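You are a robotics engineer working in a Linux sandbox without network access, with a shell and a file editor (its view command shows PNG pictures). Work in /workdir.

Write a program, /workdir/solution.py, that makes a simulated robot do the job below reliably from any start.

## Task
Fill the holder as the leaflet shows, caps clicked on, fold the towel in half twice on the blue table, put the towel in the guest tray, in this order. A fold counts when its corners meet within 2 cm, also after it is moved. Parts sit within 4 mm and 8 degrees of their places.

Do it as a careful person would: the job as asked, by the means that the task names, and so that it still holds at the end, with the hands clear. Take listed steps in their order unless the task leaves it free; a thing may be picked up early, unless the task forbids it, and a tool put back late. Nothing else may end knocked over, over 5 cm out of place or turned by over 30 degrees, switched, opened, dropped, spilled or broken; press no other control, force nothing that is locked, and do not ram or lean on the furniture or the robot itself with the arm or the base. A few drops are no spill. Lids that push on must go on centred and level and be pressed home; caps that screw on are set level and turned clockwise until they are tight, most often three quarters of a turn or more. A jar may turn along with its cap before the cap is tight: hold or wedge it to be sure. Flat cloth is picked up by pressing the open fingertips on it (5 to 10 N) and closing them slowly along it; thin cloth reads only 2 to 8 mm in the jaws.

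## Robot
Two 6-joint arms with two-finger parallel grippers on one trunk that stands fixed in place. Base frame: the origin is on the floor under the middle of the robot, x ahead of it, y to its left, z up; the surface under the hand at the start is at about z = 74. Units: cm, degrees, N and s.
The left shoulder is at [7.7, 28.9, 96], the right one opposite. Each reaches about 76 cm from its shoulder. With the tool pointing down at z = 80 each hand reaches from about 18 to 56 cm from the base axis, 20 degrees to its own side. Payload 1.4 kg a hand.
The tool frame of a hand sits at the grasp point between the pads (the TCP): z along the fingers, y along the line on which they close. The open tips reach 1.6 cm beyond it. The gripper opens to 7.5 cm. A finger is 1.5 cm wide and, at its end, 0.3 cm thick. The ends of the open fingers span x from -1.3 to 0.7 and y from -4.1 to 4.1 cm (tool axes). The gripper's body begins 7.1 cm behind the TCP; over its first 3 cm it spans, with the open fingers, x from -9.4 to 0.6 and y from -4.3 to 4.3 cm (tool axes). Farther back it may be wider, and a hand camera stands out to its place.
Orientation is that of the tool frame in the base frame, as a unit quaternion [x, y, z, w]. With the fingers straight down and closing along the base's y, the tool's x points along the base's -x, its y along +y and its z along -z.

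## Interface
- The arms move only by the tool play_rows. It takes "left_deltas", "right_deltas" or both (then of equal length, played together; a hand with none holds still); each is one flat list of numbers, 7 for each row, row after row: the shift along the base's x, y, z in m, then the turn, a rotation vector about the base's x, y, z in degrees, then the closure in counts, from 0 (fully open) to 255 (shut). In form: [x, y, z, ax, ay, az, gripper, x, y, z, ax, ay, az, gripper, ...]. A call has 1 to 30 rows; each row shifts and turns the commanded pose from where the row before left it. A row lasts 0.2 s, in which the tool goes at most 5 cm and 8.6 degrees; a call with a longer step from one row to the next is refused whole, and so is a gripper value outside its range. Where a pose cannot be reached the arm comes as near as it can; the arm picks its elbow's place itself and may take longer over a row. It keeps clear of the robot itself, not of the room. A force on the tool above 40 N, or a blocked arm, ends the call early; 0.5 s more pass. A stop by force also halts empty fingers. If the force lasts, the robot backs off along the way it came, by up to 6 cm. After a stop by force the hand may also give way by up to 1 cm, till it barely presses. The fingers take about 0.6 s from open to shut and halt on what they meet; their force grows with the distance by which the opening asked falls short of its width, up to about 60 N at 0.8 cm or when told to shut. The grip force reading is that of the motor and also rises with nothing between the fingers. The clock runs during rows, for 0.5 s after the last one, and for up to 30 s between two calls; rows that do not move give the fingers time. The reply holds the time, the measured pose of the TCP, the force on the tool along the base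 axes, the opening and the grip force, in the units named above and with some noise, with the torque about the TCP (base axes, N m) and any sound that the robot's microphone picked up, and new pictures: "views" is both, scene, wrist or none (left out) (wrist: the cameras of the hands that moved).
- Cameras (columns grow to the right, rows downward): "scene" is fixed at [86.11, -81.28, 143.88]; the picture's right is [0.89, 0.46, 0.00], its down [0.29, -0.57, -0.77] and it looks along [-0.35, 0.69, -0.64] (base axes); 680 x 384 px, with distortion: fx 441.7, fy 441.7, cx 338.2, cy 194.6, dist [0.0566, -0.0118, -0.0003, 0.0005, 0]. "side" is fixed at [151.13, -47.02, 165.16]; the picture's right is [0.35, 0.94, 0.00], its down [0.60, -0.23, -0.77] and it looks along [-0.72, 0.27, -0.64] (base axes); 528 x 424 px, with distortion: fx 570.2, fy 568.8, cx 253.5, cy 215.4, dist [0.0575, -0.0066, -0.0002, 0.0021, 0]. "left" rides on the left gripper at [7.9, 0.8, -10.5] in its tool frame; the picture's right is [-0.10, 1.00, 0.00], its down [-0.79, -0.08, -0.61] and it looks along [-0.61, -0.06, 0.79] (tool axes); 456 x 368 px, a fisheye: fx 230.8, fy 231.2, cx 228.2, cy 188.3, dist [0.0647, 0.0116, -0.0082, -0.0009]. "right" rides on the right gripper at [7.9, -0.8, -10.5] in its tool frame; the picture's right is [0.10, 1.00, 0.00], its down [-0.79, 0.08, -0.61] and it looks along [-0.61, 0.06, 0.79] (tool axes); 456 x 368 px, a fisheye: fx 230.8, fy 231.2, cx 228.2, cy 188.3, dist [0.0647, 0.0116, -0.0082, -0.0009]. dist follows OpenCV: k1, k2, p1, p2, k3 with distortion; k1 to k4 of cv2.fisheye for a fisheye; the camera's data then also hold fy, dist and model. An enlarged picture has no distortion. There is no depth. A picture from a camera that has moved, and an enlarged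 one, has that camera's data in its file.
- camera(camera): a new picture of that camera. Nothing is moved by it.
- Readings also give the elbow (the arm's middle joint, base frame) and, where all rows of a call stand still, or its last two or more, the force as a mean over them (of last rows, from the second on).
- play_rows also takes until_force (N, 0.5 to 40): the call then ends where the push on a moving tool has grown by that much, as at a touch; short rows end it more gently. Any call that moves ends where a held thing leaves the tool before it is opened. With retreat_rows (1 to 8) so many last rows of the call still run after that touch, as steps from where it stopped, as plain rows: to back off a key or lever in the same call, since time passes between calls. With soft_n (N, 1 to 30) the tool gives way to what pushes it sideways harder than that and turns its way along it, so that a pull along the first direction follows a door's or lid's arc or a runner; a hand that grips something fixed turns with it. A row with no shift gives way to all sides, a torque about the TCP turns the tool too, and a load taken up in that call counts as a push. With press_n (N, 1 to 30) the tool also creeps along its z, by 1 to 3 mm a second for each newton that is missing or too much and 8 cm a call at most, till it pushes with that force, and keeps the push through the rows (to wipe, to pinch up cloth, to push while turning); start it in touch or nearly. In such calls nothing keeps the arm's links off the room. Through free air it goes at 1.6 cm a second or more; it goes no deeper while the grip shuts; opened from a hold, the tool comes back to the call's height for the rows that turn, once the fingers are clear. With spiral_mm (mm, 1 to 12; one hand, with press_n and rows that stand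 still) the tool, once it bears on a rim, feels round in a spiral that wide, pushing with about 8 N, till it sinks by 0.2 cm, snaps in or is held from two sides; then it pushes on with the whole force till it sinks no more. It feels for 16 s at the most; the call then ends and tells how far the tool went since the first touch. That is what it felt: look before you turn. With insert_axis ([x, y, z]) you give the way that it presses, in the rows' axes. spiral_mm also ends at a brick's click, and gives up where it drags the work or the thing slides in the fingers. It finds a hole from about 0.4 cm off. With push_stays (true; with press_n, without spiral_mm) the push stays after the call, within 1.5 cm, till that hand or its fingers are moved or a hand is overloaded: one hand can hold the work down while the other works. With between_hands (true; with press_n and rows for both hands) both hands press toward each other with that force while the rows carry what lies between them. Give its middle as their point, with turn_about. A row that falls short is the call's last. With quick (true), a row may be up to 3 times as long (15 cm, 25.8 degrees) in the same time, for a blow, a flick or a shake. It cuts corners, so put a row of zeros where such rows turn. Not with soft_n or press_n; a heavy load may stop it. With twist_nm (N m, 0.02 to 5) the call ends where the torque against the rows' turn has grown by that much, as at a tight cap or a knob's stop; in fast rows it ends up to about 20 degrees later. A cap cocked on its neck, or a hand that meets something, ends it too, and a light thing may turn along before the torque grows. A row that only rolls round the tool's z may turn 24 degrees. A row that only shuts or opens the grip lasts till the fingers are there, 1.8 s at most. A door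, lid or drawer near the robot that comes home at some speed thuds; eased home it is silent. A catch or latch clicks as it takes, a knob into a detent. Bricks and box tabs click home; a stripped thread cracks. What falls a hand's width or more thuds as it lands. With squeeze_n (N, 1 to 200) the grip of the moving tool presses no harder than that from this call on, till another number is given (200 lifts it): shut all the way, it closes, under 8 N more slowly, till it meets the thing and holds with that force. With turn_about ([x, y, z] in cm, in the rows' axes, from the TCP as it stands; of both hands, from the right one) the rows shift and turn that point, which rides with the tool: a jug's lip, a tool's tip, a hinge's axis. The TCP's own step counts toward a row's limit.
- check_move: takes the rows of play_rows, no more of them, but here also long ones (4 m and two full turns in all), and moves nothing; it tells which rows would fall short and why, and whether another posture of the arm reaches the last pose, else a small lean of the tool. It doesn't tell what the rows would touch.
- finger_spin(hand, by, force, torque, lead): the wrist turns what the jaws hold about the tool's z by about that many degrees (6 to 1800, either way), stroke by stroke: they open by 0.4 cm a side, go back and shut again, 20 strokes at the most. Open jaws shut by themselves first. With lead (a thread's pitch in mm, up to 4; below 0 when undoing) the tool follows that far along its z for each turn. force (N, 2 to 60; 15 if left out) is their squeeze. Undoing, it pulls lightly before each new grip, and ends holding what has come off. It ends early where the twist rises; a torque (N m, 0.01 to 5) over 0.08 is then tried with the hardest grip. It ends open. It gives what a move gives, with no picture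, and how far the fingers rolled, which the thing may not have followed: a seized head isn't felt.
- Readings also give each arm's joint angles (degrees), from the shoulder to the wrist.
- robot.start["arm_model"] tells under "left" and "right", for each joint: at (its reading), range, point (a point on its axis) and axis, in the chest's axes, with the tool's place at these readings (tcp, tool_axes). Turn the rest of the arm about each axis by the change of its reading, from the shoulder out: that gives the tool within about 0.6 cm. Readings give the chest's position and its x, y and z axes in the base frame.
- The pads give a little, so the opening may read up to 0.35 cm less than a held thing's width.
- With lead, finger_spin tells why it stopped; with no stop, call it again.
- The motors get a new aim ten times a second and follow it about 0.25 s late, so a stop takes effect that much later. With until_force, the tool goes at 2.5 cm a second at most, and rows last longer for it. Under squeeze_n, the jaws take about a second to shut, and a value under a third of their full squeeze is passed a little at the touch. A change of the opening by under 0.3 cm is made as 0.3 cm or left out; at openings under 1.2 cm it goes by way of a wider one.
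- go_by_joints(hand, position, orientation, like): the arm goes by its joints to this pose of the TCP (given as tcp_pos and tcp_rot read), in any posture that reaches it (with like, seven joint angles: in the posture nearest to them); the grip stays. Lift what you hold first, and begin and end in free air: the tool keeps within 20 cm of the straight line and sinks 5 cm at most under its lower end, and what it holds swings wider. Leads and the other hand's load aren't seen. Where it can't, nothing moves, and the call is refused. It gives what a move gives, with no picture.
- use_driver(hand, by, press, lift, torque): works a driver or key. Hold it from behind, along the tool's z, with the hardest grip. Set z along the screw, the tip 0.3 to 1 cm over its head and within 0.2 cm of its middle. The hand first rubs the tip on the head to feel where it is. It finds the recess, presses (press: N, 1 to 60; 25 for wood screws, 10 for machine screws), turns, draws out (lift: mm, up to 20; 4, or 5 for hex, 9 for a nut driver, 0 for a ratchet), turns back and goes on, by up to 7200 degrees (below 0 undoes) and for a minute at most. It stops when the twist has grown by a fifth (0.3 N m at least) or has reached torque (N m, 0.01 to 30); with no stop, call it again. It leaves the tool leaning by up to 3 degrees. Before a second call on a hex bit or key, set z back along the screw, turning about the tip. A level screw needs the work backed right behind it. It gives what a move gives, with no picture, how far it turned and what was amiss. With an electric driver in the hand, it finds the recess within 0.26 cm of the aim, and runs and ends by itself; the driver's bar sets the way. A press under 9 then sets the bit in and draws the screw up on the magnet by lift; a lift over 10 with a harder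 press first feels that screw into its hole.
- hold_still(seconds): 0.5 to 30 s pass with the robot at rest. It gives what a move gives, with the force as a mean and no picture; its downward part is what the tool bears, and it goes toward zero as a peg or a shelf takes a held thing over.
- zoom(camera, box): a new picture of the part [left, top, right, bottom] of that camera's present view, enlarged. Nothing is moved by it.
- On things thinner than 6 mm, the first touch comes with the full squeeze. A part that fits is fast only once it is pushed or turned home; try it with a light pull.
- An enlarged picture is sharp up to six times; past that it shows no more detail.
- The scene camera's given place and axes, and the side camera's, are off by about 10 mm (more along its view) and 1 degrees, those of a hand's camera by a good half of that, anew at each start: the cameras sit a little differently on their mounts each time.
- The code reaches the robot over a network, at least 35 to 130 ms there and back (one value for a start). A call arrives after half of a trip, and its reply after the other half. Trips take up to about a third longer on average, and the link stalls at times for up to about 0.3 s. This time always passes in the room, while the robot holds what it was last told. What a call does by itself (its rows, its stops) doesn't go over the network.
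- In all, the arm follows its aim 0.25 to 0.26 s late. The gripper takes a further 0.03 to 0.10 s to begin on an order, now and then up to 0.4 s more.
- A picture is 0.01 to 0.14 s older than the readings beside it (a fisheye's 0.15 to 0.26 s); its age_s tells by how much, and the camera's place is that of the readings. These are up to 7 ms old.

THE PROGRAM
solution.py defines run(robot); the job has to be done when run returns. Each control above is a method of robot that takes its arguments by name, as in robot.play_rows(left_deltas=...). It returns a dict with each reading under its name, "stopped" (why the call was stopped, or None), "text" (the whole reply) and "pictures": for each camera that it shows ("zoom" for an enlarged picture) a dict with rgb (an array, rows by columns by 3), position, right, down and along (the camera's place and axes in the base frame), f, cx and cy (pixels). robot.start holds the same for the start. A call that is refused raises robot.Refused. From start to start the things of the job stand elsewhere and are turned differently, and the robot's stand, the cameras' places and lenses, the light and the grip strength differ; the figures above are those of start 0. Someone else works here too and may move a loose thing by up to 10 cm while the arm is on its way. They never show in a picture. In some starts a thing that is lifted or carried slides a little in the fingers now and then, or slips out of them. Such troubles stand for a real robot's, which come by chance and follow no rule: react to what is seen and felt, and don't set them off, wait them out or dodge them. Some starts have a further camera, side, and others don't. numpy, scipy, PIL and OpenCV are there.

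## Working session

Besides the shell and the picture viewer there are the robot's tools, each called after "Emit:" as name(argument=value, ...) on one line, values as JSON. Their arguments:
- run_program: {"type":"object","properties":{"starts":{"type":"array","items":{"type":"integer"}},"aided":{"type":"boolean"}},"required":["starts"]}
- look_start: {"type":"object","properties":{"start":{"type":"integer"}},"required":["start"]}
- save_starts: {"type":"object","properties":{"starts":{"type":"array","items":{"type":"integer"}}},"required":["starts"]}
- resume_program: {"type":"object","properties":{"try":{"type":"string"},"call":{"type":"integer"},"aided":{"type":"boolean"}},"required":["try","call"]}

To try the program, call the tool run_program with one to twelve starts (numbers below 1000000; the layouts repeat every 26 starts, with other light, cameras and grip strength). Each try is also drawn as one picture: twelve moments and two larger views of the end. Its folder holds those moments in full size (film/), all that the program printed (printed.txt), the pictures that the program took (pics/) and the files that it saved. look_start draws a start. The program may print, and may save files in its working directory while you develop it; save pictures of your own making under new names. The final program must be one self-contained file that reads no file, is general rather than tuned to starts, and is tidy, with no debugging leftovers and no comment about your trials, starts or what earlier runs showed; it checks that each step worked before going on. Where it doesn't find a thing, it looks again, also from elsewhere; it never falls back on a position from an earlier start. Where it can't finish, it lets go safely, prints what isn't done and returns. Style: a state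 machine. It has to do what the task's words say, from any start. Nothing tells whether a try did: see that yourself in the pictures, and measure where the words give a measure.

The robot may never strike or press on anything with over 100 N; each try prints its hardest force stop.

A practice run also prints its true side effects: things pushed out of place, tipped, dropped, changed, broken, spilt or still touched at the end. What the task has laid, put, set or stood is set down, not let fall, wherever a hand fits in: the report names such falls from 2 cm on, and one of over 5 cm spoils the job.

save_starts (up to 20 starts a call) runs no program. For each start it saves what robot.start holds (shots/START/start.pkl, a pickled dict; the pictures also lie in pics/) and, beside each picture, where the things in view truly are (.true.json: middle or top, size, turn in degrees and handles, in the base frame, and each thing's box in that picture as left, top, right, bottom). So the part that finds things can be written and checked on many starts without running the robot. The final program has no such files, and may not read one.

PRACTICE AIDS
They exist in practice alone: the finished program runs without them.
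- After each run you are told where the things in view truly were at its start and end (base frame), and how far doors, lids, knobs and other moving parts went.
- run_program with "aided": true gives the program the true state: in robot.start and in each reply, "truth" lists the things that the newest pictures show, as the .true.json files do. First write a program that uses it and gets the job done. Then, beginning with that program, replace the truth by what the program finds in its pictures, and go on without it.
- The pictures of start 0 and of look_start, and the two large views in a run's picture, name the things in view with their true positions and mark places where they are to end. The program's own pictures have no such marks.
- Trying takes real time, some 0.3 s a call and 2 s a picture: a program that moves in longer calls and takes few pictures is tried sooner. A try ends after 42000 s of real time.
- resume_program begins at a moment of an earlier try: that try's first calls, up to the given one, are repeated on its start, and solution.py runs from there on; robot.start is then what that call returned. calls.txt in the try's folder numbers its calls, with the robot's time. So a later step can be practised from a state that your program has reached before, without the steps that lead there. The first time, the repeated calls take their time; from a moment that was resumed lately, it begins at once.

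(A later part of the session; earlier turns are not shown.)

Emit:
run_program(starts=[420,421,422,423,424,425,426,427,428,429,430,431])

```text
start 420: the program ran to its end; ended at 1923 s after 978 calls; force stops 0; side effects: none; picture: runs/146_start420/film.png
truly, at the start (base frame, cm): mini shampoo bottle middle [34.3, 53.0, 77.6], turned -91.0 degrees; mini hair oil bottle middle [24.2, 27.5, 77.6], turned 127.0 degrees; mini body wash bottle middle [24.8, 61.6, 77.6], turned 143.0 degrees; mini lotion bottle middle [17.9, 60.2, 77.6], turned -6.0 degrees; talc shaker middle [36.6, 66.9, 77.3], turned 11.0 degrees; bottle cap middle [5.5, 45.2, 74.8], turned -90.0 degrees; bottle cap middle [24.7, 36.7, 74.8], turned 48.0 degrees; bottle cap middle [31.8, 47.9, 74.8], turned -61.0 degrees; bottle cap middle [23.6, 46.9, 74.8], turned -168.0 degrees; towel middle [40.3, 22.2, 76.1], its own corners [[35.9, 29.8, 74.3], [38.6, 17.0, 74.3], [37.1, 15.2, 76.9], [43.8, 34.2, 74.3]], 24% lying open; blue table top [50.2, 40.3, 74.0], turned -45.0 degrees; tray top [65.7, 8.3, 74.5], turned -51.0 degrees; bottle holder middle [49.1, 39.2, 75.2], turned -45.0 degrees
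truly, at the end (base frame, cm): mini shampoo bottle middle [41.3, 47.1, 78.4], turned -50.0 degrees; mini hair oil bottle middle [45.1, 43.1, 78.4], turned -147.0 degrees; mini body wash bottle middle [49.0, 39.2, 78.4], turned 51.0 degrees; mini lotion bottle middle [53.0, 35.3, 78.4], turned -22.0 degrees; talc shaker middle [57.2, 31.4, 78.1], turned 55.0 degrees; bottle cap middle [41.3, 47.1, 81.9], turned -65.0 degrees; bottle cap middle [45.1, 43.1, 81.9], turned 17.0 degrees; bottle cap middle [53.0, 35.3, 81.9], turned -89.0 degrees; bottle cap middle [49.0, 39.2, 81.9], turned 150.0 degrees; towel middle [64.9, 8.6, 75.9], its own corners [[53.7, 5.6, 75.0], [53.3, 5.6, 76.1], [54.1, 5.6, 77.0], [54.5, 6.1, 74.8]], 25% lying open; tray top [65.7, 8.3, 74.5], turned -51.0 degrees; bottle holder middle [49.2, 39.2, 75.2], turned -45.0 degrees
Setback in survey: the holder is not to be seen.
Setback in put: the left arm stopped: stopped in row 7 (left hand): the held thing left the tool; the commanded pose is now the measured one.
Setback in pick: the left arm stopped: stopped in row 6 (left hand): the held thing left the tool; the commanded pose is now the measured one.
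Setback in put: the left arm stopped: stopped in row 1 (left hand): the held thing left the tool; the commanded pose is now the measured one.
Setback in spread_out: the towel has slipped from the fingers.
Setback in spread_out: the right arm cannot reach that pose.
Done: the holder is filled and the folded towel lies in the tray.

start 421: the program ran to its end; ended at 582 s after 349 calls; force stops 0; side effects: none; picture: runs/146_start421/film.png
truly, at the start (base frame, cm): mini shampoo bottle middle [62.9, 23.8, 77.6], turned -33.0 degrees; mini hair oil bottle middle [49.2, -2.2, 77.6], turned -1.0 degrees; mini body wash bottle middle [61.0, 8.9, 77.6], turned 176.0 degrees; mini lotion bottle middle [37.8, 15.1, 77.6], turned 175.0 degrees; talc shaker middle [49.3, 23.8, 77.3], turned -138.0 degrees; bottle cap middle [42.3, 2.0, 74.8], turned -66.0 degrees; bottle cap middle [57.3, 14.8, 74.8], turned -147.0 degrees; bottle cap middle [29.3, -1.4, 74.8], turned 117.0 degrees; bottle cap middle [42.4, 20.4, 74.8], turned -88.0 degrees; towel middle [39.8, -16.1, 76.1], its own corners [[42.7, -7.1, 74.3], [34.6, -17.9, 74.3], [32.4, -18.2, 76.8], [50.1, -9.1, 74.5]], 24% lying open; blue table top [59.0, -12.0, 74.0], turned -90.0 degrees; tray top [48.1, -41.3, 74.5], turned -102.0 degrees; bottle holder middle [57.5, -12.0, 75.2], turned -90.0 degrees; guest tray middle [48.1, -41.3, 75.4], turned -102.0 degrees
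truly, at the end (base frame, cm): mini shampoo bottle middle [57.6, -0.9, 78.4], turned -58.0 degrees; mini hair oil bottle middle [57.6, -6.5, 78.4], turned -2.0 degrees; mini body wash bottle middle [57.4, -12.0, 78.4], turned 173.0 degrees; mini lotion bottle middle [57.5, -17.6, 78.4], turned 120.0 degrees; talc shaker middle [57.4, -23.1, 78.1], turned 162.0 degrees; bottle cap middle [57.6, -0.9, 81.9], turned -61.0 degrees; bottle cap middle [57.6, -6.5, 81.9], turned -166.0 degrees; bottle cap middle [57.5, -17.6, 81.9], turned 80.0 degrees; bottle cap middle [57.4, -12.0, 81.9], turned -137.0 degrees; towel middle [48.1, -40.9, 75.7], its own corners [[38.9, -33.4, 75.2], [39.1, -33.3, 75.8], [40.6, -33.6, 76.9], [39.9, -33.5, 74.8]], 26% lying open; blue table top [59.0, -12.0, 74.0], turned -90.0 degrees; tray top [48.1, -41.3, 74.5], turned -102.0 degrees; guest tray middle [48.1, -41.3, 75.4], turned -102.0 degrees
Setback in pick: the cap is not as it was seen before.
Done: the holder is filled and the folded towel lies in the tray.

start 422: the program ran to its end; ended at 777 s after 413 calls; force stops 1, the hardest at 58 N; side effects: none; picture: runs/146_start422/film.png
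truly, at the start (base frame, cm): mini shampoo bottle middle [47.7, 12.6, 77.6], turned 77.0 degrees; mini hair oil bottle middle [50.3, -3.4, 77.6], turned 110.0 degrees; mini body wash bottle middle [56.1, 30.5, 77.6], turned 128.0 degrees; mini lotion bottle middle [55.2, 11.6, 77.6], turned -19.0 degrees; talc shaker middle [28.8, 6.5, 77.3], turned 2.0 degrees; bottle cap middle [58.2, 5.8, 74.8], turned -74.0 degrees; bottle cap middle [32.8, -2.3, 74.8], turned -29.0 degrees; bottle cap middle [36.0, 9.8, 74.8], turned -11.0 degrees; bottle cap middle [42.2, 20.1, 74.8], turned 7.0 degrees; towel middle [44.4, -16.5, 76.4], its own corners [[41.8, -7.2, 74.3], [39.3, -19.4, 74.3], [37.8, -23.8, 77.9], [48.5, -4.7, 74.3]], 24% lying open; blue table top [59.0, -12.0, 74.0], turned -90.0 degrees; tray top [49.1, -52.3, 74.5], turned -106.0 degrees; bottle holder middle [57.5, -12.0, 75.2], turned -90.0 degrees
truly, at the end (base frame, cm): mini shampoo bottle middle [57.3, -0.8, 78.4], turned 54.0 degrees; mini hair oil bottle middle [57.4, -6.3, 78.4], turned 111.0 degrees; mini body wash bottle middle [57.4, -12.1, 78.4], turned 89.0 degrees; mini lotion bottle middle [57.4, -17.6, 78.4], turned -75.0 degrees; talc shaker middle [57.4, -23.3, 78.1], turned -50.0 degrees; bottle cap middle [57.3, -0.8, 81.9], turned -49.0 degrees; bottle cap middle [57.4, -12.1, 81.9], turned -56.0 degrees; bottle cap middle [57.4, -17.6, 81.9], turned -50.0 degrees; bottle cap middle [57.4, -6.3, 81.9], turned -22.0 degrees; towel middle [50.2, -52.0, 75.9], its own corners [[42.7, -45.3, 74.8], [42.5, -43.7, 76.7], [41.6, -43.9, 76.0], [41.5, -44.8, 75.1]], 26% lying open; blue table top [59.0, -12.0, 74.0], turned -90.0 degrees; tray top [49.1, -52.3, 74.5], turned -106.0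 degrees; guest tray middle [49.1, -52.3, 75.4], turned -106.0 degrees
Done: the holder is filled and the folded towel lies in the tray.

start 423: the program ran to its end; ended at 797 s after 451 calls; force stops 0; side effects: none; picture: runs/146_start423/film.png
truly, at the start (base frame, cm): mini shampoo bottle middle [40.4, 33.3, 77.6], turned 161.0 degrees; mini hair oil bottle middle [38.5, 55.8, 77.6], turned 54.0 degrees; mini body wash bottle middle [30.6, 24.4, 77.6], turned 17.0 degrees; mini lotion bottle middle [43.6, 42.8, 77.6], turned -162.0 degrees; talc shaker middle [31.8, 41.4, 77.3], turned -5.0 degrees; bottle cap middle [35.8, 22.4, 74.8], turned -46.0 degrees; bottle cap middle [21.2, 40.0, 74.8], turned -19.0 degrees; bottle cap middle [43.9, 27.1, 74.8], turned 70.0 degrees; bottle cap middle [25.4, 28.1, 74.8], turned -24.0 degrees; towel middle [52.0, 6.1, 76.2], its own corners [[44.9, 13.0, 74.3], [50.3, 0.8, 74.3], [52.0, -3.6, 76.5], [50.2, 18.1, 74.3]], 24% lying open; blue table top [64.3, 26.2, 74.0], turned -45.0 degrees; tray top [75.7, -10.7, 74.5], turned -36.0 degrees; bottle holder middle [63.3, 25.1, 75.2], turned -45.0 degrees
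truly, at the end (base frame, cm): mini shampoo bottle middle [55.3, 32.9, 78.4], turned 145.0 degrees; mini hair oil bottle middle [59.3, 29.1, 78.4], turned -1.0 degrees; mini body wash bottle middle [63.2, 25.0, 78.4], turned 54.0 degrees; mini lotion bottle middle [67.3, 21.1, 78.4], turned 171.0 degrees; talc shaker middle [71.1, 17.2, 78.1], turned -71.0 degrees; bottle cap middle [63.2, 25.0, 81.9], turned -37.0 degrees; bottle cap middle [55.3, 32.9, 81.9], turned 55.0 degrees; bottle cap middle [67.3, 21.1, 81.9], turned 66.0 degrees; bottle cap middle [59.3, 29.1, 81.9], turned 41.0 degrees; towel middle [72.2, -11.3, 75.7], its own corners [[61.7, -15.6, 76.8], [62.3, -13.5, 74.8], [61.3, -14.8, 75.5], [61.4, -16.0, 76.3]], 26% lying open; blue table top [64.3, 26.2, 74.0], turned -45.0 degrees; tray top [75.7, -10.7, 74.5], turned -36.0 degrees
Setback in shake_out: the hands stopped: stopped in row 13 (left hand): the held thing left the tool; the commanded pose is now the measured one.
Done: the holder is filled and the folded towel lies in the tray.

start 424: the program ran to its end; ended at 1267 s after 600 calls; force stops 0; side effects: none; picture: runs/146_start424/film.png
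truly, at the start (base frame, cm): mini shampoo bottle middle [69.6, 21.6, 77.6], turned -65.0 degrees; mini hair oil bottle middle [47.2, 11.8, 77.6], turned -151.0 degrees; mini body wash bottle middle [44.0, 19.3, 77.6], turned 171.0 degrees; mini lotion bottle middle [50.2, 25.9, 77.6], turned -160.0 degrees; talc shaker middle [56.4, 20.4, 77.3], turned 166.0 degrees; bottle cap middle [64.5, 2.7, 74.8], turned 32.0 degrees; bottle cap middle [60.3, 9.2, 74.8], turned -127.0 degrees; bottle cap middle [55.0, 0.1, 74.8], turned 70.0 degrees; bottle cap middle [70.8, 1.9, 74.8], turned 51.0 degrees; towel middle [35.0, -3.3, 76.1], its own corners [[41.0, 4.4, 74.3], [29.8, -2.9, 74.3], [21.8, -8.8, 74.6], [47.0, 1.3, 74.3]], 26% lying open; blue table top [54.4, -14.9, 74.0], turned -135.0 degrees; tray top [23.7, -28.8, 74.5], turned -148.0 degrees; guest tray middle [23.7, -28.8, 75.4], turned -148.0 degrees; bottle holder middle [53.4, -13.8, 75.2], turned -135.0 degrees
truly, at the end (base frame, cm): mini shampoo bottle middle [61.1, -5.9, 78.4], turned -106.0 degrees; mini hair oil bottle middle [57.4, -9.9, 78.4], turned -161.0 degrees; mini body wash bottle middle [53.3, -13.7, 78.4], turned 128.0 degrees; mini lotion bottle middle [49.4, -17.8, 78.4], turned 172.0 degrees; talc shaker middle [45.6, -21.8, 78.1], turned 124.0 degrees; bottle cap middle [57.4, -9.9, 81.9], turned 19.0 degrees; bottle cap middle [53.3, -13.7, 81.9], turned -149.0 degrees; bottle cap middle [49.4, -17.8, 81.9], turned 55.0 degrees; bottle cap middle [61.1, -5.9, 81.9], turned 26.0 degrees; towel middle [25.1, -29.0, 75.9], its own corners [[23.5, -17.3, 75.2], [23.2, -17.9, 76.2], [24.3, -18.0, 77.3], [23.3, -18.0, 74.8]], 25% lying open; blue table top [54.4, -14.9, 74.0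], turned -135.0 degrees; tray top [23.7, -28.7, 74.5], turned -148.0 degrees; guest tray middle [23.7, -28.7, 75.4], turned -148.0 degrees
Setback in shake_out: the fingers have missed the towel.
Setback in spread_out: the hands stopped: stopped in row 15 (right hand): the held thing left the tool; the commanded pose is now the measured one.
Setback in fold_lengthwise: a corner of the towel does not lie as it did.
Done: the holder is filled and the folded towel lies in the tray.

start 425: the program ran to its end; ended at 887 s after 465 calls; force stops 0; side effects: none; picture: runs/146_start425/film.png
truly, at the start (base frame, cm): mini shampoo bottle middle [52.2, 16.8, 77.6], turned 161.0 degrees; mini hair oil bottle middle [68.2, 28.1, 77.6], turned -171.0 degrees; mini body wash bottle middle [55.9, 23.9, 77.6], turned -159.0 degrees; mini lotion bottle middle [36.8, 41.5, 77.6], turned -45.0 degrees; talc shaker middle [66.4, 39.8, 77.3], turned 69.0 degrees; bottle cap middle [40.2, 27.5, 74.8], turned 140.0 degrees; bottle cap middle [46.7, 25.1, 74.8], turned 162.0 degrees; bottle cap middle [35.1, 32.9, 74.8], turned -22.0 degrees; bottle cap middle [50.5, 37.2, 74.8], turned -179.0 degrees; towel middle [44.9, -0.2, 76.2], its own corners [[40.5, 7.6, 74.3], [42.4, -5.3, 74.3], [42.3, -8.3, 78.3], [47.4, 12.1, 74.4]], 23% lying open; blue table top [64.0, 3.0, 74.0], turned -90.0 degrees; tray top [49.3, -31.6, 74.5], turned -67.0 degrees; guest tray middle [49.3, -31.6, 75.4], turned -67.0 degrees; bottle holder middle [62.5, 3.0, 75.2], turned -90.0 degrees
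truly, at the end (base frame, cm): mini shampoo bottle middle [62.6, 14.2, 78.4], turned 148.0 degrees; mini hair oil bottle middle [62.6, 8.6, 78.4], turned 170.0 degrees; mini body wash bottle middle [62.5, 2.9, 78.4], turned -164.0 degrees; mini lotion bottle middle [62.6, -2.7, 78.4], turned -98.0 degrees; talc shaker middle [62.6, -8.2, 78.1], turned 25.0 degrees; bottle cap middle [62.5, 2.9, 81.9], turned 118.0 degrees; bottle cap middle [62.6, -2.7, 81.9], turned 139.0 degrees; bottle cap middle [62.6, 14.2, 81.9], turned -43.0 degrees; bottle cap middle [62.6, 8.6, 81.9], turned 151.0 degrees; towel middle [47.7, -31.0, 75.7], its own corners [[36.9, -28.9, 76.6], [36.7, -29.3, 74.8], [36.0, -29.8, 75.2], [36.0, -30.0, 75.8]], 27% lying open; blue table top [64.0, 3.0, 74.0], turned -90.0 degrees; tray top [49.3, -31.6, 74.5], turned -67.0 degrees; guest tray middle [49.3, -31.6, 75.4], turned -67.0 degrees
Done: the holder is filled and the folded towel lies in the tray.

start 426: the program ran to its end; ended at 1165 s after 616 calls; force stops 0; side effects: none; picture: runs/146_start426/film.png
truly, at the start (base frame, cm): mini shampoo bottle middle [45.1, 30.0, 77.6], turned 141.0 degrees; mini hair oil bottle middle [50.9, 25.2, 77.6], turned -102.0 degrees; mini body wash bottle middle [31.4, 12.1, 77.6], turned -39.0 degrees; mini lotion bottle middle [30.9, 5.8, 77.6], turned 87.0 degrees; talc shaker middle [38.8, 17.5, 77.3], turned 5.0 degrees; bottle cap middle [46.8, 38.3, 74.8], turned 135.0 degrees; bottle cap middle [45.4, 21.2, 74.8], turned 160.0 degrees; bottle cap middle [54.0, 31.1, 74.8], turned 13.0 degrees; bottle cap middle [26.1, 20.1, 74.8], turned 174.0 degrees; towel middle [45.5, -6.1, 76.2], its own corners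 [[44.8, 3.4, 74.3], [41.6, -10.1, 74.3], [39.7, -9.8, 77.0], [52.7, 3.5, 74.3]], 22% lying open; blue table top [59.0, -2.0, 74.0], turned -90.0 degrees; tray top [50.7, -39.1, 74.5], turned -67.0 degrees; bottle holder middle [57.5, -2.0, 75.2], turned -90.0 degrees
truly, at the end (base frame, cm): mini shampoo bottle middle [57.4, 9.3, 78.4], turned 89.0 degrees; mini hair oil bottle middle [57.4, 3.7, 78.4], turned -123.0 degrees; mini body wash bottle middle [57.5, -2.0, 78.4], turned -21.0 degrees; mini lotion bottle middle [57.5, -7.6, 78.4], turned 31.0 degrees; talc shaker middle [57.6, -13.2, 78.1], turned -48.0 degrees; bottle cap middle [57.4, 9.3, 81.9], turned 102.0 degrees; bottle cap middle [57.5, -2.0, 81.9], turned 141.0 degrees; bottle cap middle [57.4, 3.7, 81.9], turned -15.0 degrees; bottle cap middle [57.5, -7.6, 81.9], turned 130.0 degrees; towel middle [48.0, -39.1, 75.8], its own corners [[36.6, -39.2, 77.1], [36.7, -38.7, 76.6], [36.7, -37.8, 75.0], [37.3, -38.2, 77.7]], 27% lying open; blue table top [59.0, -2.0, 74.0], turned -90.0 degrees; tray top [50.7, -39.1, 74.5], turned -67.0 degrees; guest tray middle [50.7, -39.1, 75.4], turned -67.0 degrees
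Done: the holder is filled and the folded towel lies in the tray.

start 427: the program ran to its end; ended at 3254 s after 1495 calls; force stops 0; side effects: none; picture: runs/146_start427/film.png
truly, at the start (base frame, cm): mini shampoo bottle middle [47.9, 29.6, 77.6], turned 35.0 degrees; mini hair oil bottle middle [30.9, 48.5, 77.6], turned -173.0 degrees; mini body wash bottle middle [33.0, 16.1, 77.6], turned -88.0 degrees; mini lotion bottle middle [41.9, 19.9, 77.6], turned -124.0 degrees; talc shaker middle [26.8, 23.8, 77.3], turned 107.0 degrees; bottle cap middle [20.0, 22.1, 74.8], turned 82.0 degrees; bottle cap middle [34.2, 7.4, 74.8], turned 52.0 degrees; bottle cap middle [36.5, 33.7, 74.8], turned -138.0 degrees; bottle cap middle [22.1, 8.8, 74.8], turned -66.0 degrees; towel middle [50.9, -0.7, 76.3], its own corners [[44.9, 6.8, 74.3], [49.6, -5.6, 74.3], [50.2, -9.4, 78.6], [51.9, 12.0, 74.5]], 24% lying open; blue table top [60.8, 15.6, 74.0], turned -45.0 degrees; tray top [74.5, -20.1, 74.5], turned -36.0 degrees; bottle holder middle [59.8, 14.5, 75.2], turned -45.0 degrees
truly, at the end (base frame, cm): mini shampoo bottle middle [51.8, 22.6, 78.4], turned -3.0 degrees; mini hair oil bottle middle [55.8, 18.5, 78.4], turned 135.0 degrees; mini body wash bottle middle [59.7, 14.6, 78.4], turned -77.0 degrees; mini lotion bottle middle [63.5, 10.5, 78.4], turned -127.0 degrees; talc shaker middle [67.8, 6.6, 78.1], turned 163.0 degrees; bottle cap middle [51.8, 22.6, 81.9], turned 162.0 degrees; bottle cap middle [59.7, 14.6, 81.9], turned 74.0 degrees; bottle cap middle [63.5, 10.5, 81.9], turned -163.0 degrees; bottle cap middle [55.8, 18.5, 81.9], turned -131.0 degrees; towel middle [47.9, 4.0, 74.7], its own corners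 [[33.3, 19.3, 74.5], [50.3, -16.0, 74.7], [53.6, -16.0, 74.4], [40.0, 16.1, 74.2]], 52% lying open; blue table top [60.8, 15.6, 74.0], turned -45.0 degrees; tray top [74.6, -20.2, 74.5], turned -36.0 degrees
Setback in spread_out: the fingers have missed the towel.
Setback in spread_out: the hands stopped: stopped in row 6 (right hand): the held thing left the tool; the commanded pose is now the measured one.
Setback in shake_out: the fingers have missed the towel.
Setback in shake_out: the hands stopped: stopped in row 5 (right hand): the held thing left the tool; the commanded pose is now the measured one.
Setback in shake_out: the fingers have missed the towel.
Setback in shake_out: the fingers have missed the towel.
Setback in spread_out: the fingers have missed the towel.
Setback in shake_out: the hands stopped: stopped in row 9 (right hand): the held thing left the tool; the commanded pose is now the measured one.
Not done: the towel does not lie neatly folded in the tray.

start 428: the program ran to its end; ended at 778 s after 431 calls; force stops 0; side effects: none; picture: runs/146_start428/film.png
truly, at the start (base frame, cm): mini shampoo bottle middle [34.0, 12.3, 77.6], turned -83.0 degrees; mini hair oil bottle middle [62.5, 10.0, 77.6], turned -25.0 degrees; mini body wash bottle middle [35.3, 3.7, 77.6], turned -104.0 degrees; mini lotion bottle middle [36.1, 24.2, 77.6], turned 137.0 degrees; talc shaker middle [65.4, 26.3, 77.3], turned -29.0 degrees; bottle cap middle [44.5, 16.1, 74.8], turned -129.0 degrees; bottle cap middle [39.1, 11.9, 74.8], turned -66.0 degrees; bottle cap middle [45.8, 22.8, 74.8], turned -29.0 degrees; bottle cap middle [51.4, 7.2, 74.8], turned 155.0 degrees; towel middle [40.3, -18.8, 76.5], its own corners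 [[37.4, -9.5, 74.3], [36.5, -22.6, 74.3], [43.6, -33.7, 77.6], [44.5, -9.0, 74.3]], 25% lying open; blue table top [59.0, -12.0, 74.0], turned -90.0 degrees; tray top [55.1, -38.5, 74.5], turned -92.0 degrees; bottle holder middle [57.5, -12.0, 75.2], turned -90.0 degrees; guest tray middle [55.1, -38.5, 75.4], turned -92.0 degrees
truly, at the end (base frame, cm): mini shampoo bottle middle [57.6, -0.8, 78.4], turned -97.0 degrees; mini hair oil bottle middle [57.4, -6.3, 78.4], turned -41.0 degrees; mini body wash bottle middle [57.4, -12.0, 78.4], turned -92.0 degrees; mini lotion bottle middle [57.3, -17.5, 78.4], turned 60.0 degrees; talc shaker middle [57.5, -23.3, 78.1], turned -98.0 degrees; bottle cap middle [57.4, -6.3, 81.9], turned -154.0 degrees; bottle cap middle [57.3, -17.5, 81.9], turned -104.0 degrees; bottle cap middle [57.6, -0.8, 81.9], turned -50.0 degrees; bottle cap middle [57.4, -12.0, 81.9], turned -180.0 degrees; towel middle [54.6, -38.8, 75.7], its own corners [[44.7, -32.6, 75.3], [44.8, -32.7, 76.1], [45.9, -32.0, 77.0], [45.0, -32.9, 74.8]], 27% lying open; blue table top [59.0, -12.0, 74.0], turned -90.0 degrees; tray top [55.1, -38.5, 74.5], turned -92.0 degrees; guest tray middle [55.1, -38.5, 75.4], turned -92.0 degrees
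Done: the holder is filled and the folded towel lies in the tray.

start 429: the program ran to its end; ended at 735 s after 418 calls; force stops 0; side effects: none; picture: runs/146_start429/film.png
truly, at the start (base frame, cm): mini shampoo bottle middle [29.2, 9.9, 77.6], turned -143.0 degrees; mini hair oil bottle middle [67.8, 36.6, 77.6], turned -171.0 degrees; mini body wash bottle middle [41.6, 23.2, 77.6], turned 97.0 degrees; mini lotion bottle middle [28.3, 2.5, 77.6], turned 175.0 degrees; talc shaker middle [69.7, 23.1, 77.3], turned 28.0 degrees; bottle cap middle [45.6, 40.3, 74.8], turned -46.0 degrees; bottle cap middle [51.0, 15.9, 74.8], turned -170.0 degrees; bottle cap middle [41.7, 15.7, 74.8], turned 22.0 degrees; bottle cap middle [59.0, 36.2, 74.8], turned -175.0 degrees; towel middle [43.6, -4.3, 76.4], its own corners [[44.4, 5.5, 74.3], [39.3, -7.0, 74.3], [37.1, -9.8, 78.2], [52.0, 4.8, 74.5]], 23% lying open; blue table top [59.0, -2.0, 74.0], turned -90.0 degrees; tray top [44.9, -40.8, 74.5], turned -78.0 degrees; bottle holder middle [57.5, -2.0, 75.2], turned -90.0 degrees
truly, at the end (base frame, cm): mini shampoo bottle middle [57.5, 9.3, 78.4], turned -124.0 degrees; mini hair oil bottle middle [57.5, 3.5, 78.4], turned 155.0 degrees; mini body wash bottle middle [57.5, -2.0, 78.4], turned 76.0 degrees; mini lotion bottle middle [57.5, -7.6, 78.4], turned 119.0 degrees; talc shaker middle [57.5, -13.2, 78.1], turned -20.0 degrees; bottle cap middle [57.5, 9.3, 81.9], turned -88.0 degrees; bottle cap middle [57.5, -2.0, 81.9], turned 176.0 degrees; bottle cap middle [57.5, -7.6, 81.9], turned -6.0 degrees; bottle cap middle [57.5, 3.5, 81.9], turned 151.0 degrees; towel middle [44.6, -39.5, 75.9], its own corners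 [[34.1, -36.3, 76.4], [34.1, -36.9, 74.8], [33.8, -36.7, 75.4], [32.8, -37.7, 76.1]], 26% lying open; tray top [44.9, -40.8, 74.5], turned -78.0 degrees; guest tray middle [44.9, -40.8, 75.4], turned -78.0 degrees
Setback in pick: the cap is not as it was seen before.
Done: the holder is filled and the folded towel lies in the tray.

start 430: the program ran to its end; ended at 810 s after 441 calls; force stops 1, the hardest at 40 N; side effects: none; picture: runs/146_start430/film.png
truly, at the start (base frame, cm): mini shampoo bottle middle [27.7, 39.6, 77.6], turned -158.0 degrees; mini hair oil bottle middle [48.3, 37.6, 77.6], turned -18.0 degrees; mini body wash bottle middle [41.7, 7.4, 77.6], turned -41.0 degrees; mini lotion bottle middle [32.0, 12.6, 77.6], turned -174.0 degrees; talc shaker middle [25.2, 16.3, 77.3], turned -10.0 degrees; bottle cap middle [46.6, 18.0, 74.8], turned 155.0 degrees; bottle cap middle [34.0, 34.0, 74.8], turned 42.0 degrees; bottle cap middle [55.6, 29.2, 74.8], turned -54.0 degrees; bottle cap middle [44.5, 12.4, 74.8], turned 121.0 degrees; towel middle [55.9, -8.3, 76.6], its own corners [[47.1, -3.5, 74.3], [54.9, -13.5, 74.3], [64.2, -21.2, 75.6], [52.9, 2.6, 74.3]], 24% lying open; blue table top [64.3, 12.0, 74.0], turned -45.0 degrees; tray top [74.2, -25.5, 74.5], turned -43.0 degrees; bottle holder middle [63.3, 11.0, 75.2], turned -45.0 degrees
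truly, at the end (base frame, cm): mini shampoo bottle middle [55.2, 19.0, 78.4], turned 106.0 degrees; mini hair oil bottle middle [59.2, 15.0, 78.4], turned -43.0 degrees; mini body wash bottle middle [63.1, 11.0, 78.4], turned -28.0 degrees; mini lotion bottle middle [67.3, 6.9, 78.4], turned -161.0 degrees; talc shaker middle [71.1, 3.0, 78.1], turned 64.0 degrees; bottle cap middle [55.2, 19.0, 81.9], turned 142.0 degrees; bottle cap middle [63.1, 11.0, 81.9], turned 31.0 degrees; bottle cap middle [67.3, 6.9, 81.9], turned -74.0 degrees; bottle cap middle [59.2, 15.0, 81.9], turned 130.0 degrees; towel middle [73.1, -25.3, 75.8], its own corners [[62.6, -30.2, 75.0], [62.6, -30.6, 75.5], [62.5, -28.9, 76.8], [63.3, -29.6, 74.8]], 26% lying open; blue table top [64.3, 12.0, 74.0], turned -45.0 degrees; tray top [74.2, -25.5, 74.5], turned -43.0 degrees
Done: the holder is filled and the folded towel lies in the tray.

start 431: the program ran to its end; ended at 2114 s after 981 calls; force stops 1, the hardest at 40 N; side effects: none; picture: runs/146_start431/film.png
truly, at the start (base frame, cm): mini shampoo bottle middle [31.3, 43.8, 77.6], turned -105.0 degrees; mini hair oil bottle middle [42.3, 14.3, 77.6], turned 137.0 degrees; mini body wash bottle middle [40.9, 28.9, 77.6], turned -115.0 degrees; mini lotion bottle middle [41.5, 38.5, 77.6], turned 151.0 degrees; talc shaker middle [27.2, 3.1, 77.3], turned -128.0 degrees; bottle cap middle [22.5, 15.8, 74.8], turned -12.0 degrees; bottle cap middle [24.1, 36.1, 74.8], turned 29.0 degrees; bottle cap middle [28.5, 22.2, 74.8], turned 178.0 degrees; bottle cap middle [37.4, 18.2, 74.8], turned -105.0 degrees; towel middle [50.1, -5.7, 76.2], its own corners [[42.2, -0.4, 74.3], [50.7, -11.1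, 74.3], [51.4, -14.2, 77.0], [46.1, 6.0, 74.4]], 23% lying open; blue table top [57.3, 12.0, 74.0], turned -45.0 degrees; tray top [72.4, -21.5, 74.5], turned -36.0 degrees; bottle holder middle [56.2, 11.0, 75.2], turned -45.0 degrees; leaflet middle [73.4, 21.3, 87.3], turned -52.0 degrees
truly, at the end (base frame, cm): mini shampoo bottle middle [48.4, 18.9, 78.4], turned -179.0 degrees; mini hair oil bottle middle [52.2, 15.0, 78.4], turned 104.0 degrees; mini body wash bottle middle [56.2, 11.1, 78.4], turned -134.0 degrees; mini lotion bottle middle [60.3, 7.0, 78.4], turned 112.0 degrees; talc shaker middle [64.2, 3.0, 78.1], turned -87.0 degrees; bottle cap middle [48.4, 18.9, 81.9], turned 15.0 degrees; bottle cap middle [52.2, 15.0, 81.9], turned -83.0 degrees; bottle cap middle [56.2, 11.1, 81.9], turned -153.0 degrees; bottle cap middle [60.3, 7.0, 81.9], turned -107.0 degrees; towel middle [71.0, -21.7, 75.9], its own corners [[61.3, -26.8, 74.8], [61.5, -27.0, 76.9], [61.7, -27.9, 76.2], [60.9, -27.8, 75.1]], 26% lying open; blue table top [57.3, 12.0, 74.0], turned -45.0 degrees; tray top [72.4, -21.5, 74.5], turned -36.0 degrees
Setback in spread_out: the fingers have missed the towel.
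Setback in spread_out: the fingers have missed the towel.
Setback in spread_out: the fingers have missed the towel.
Setback in shake_out: the fingers have missed the towel.
Done: the holder is filled and the folded towel lies in the tray.
```

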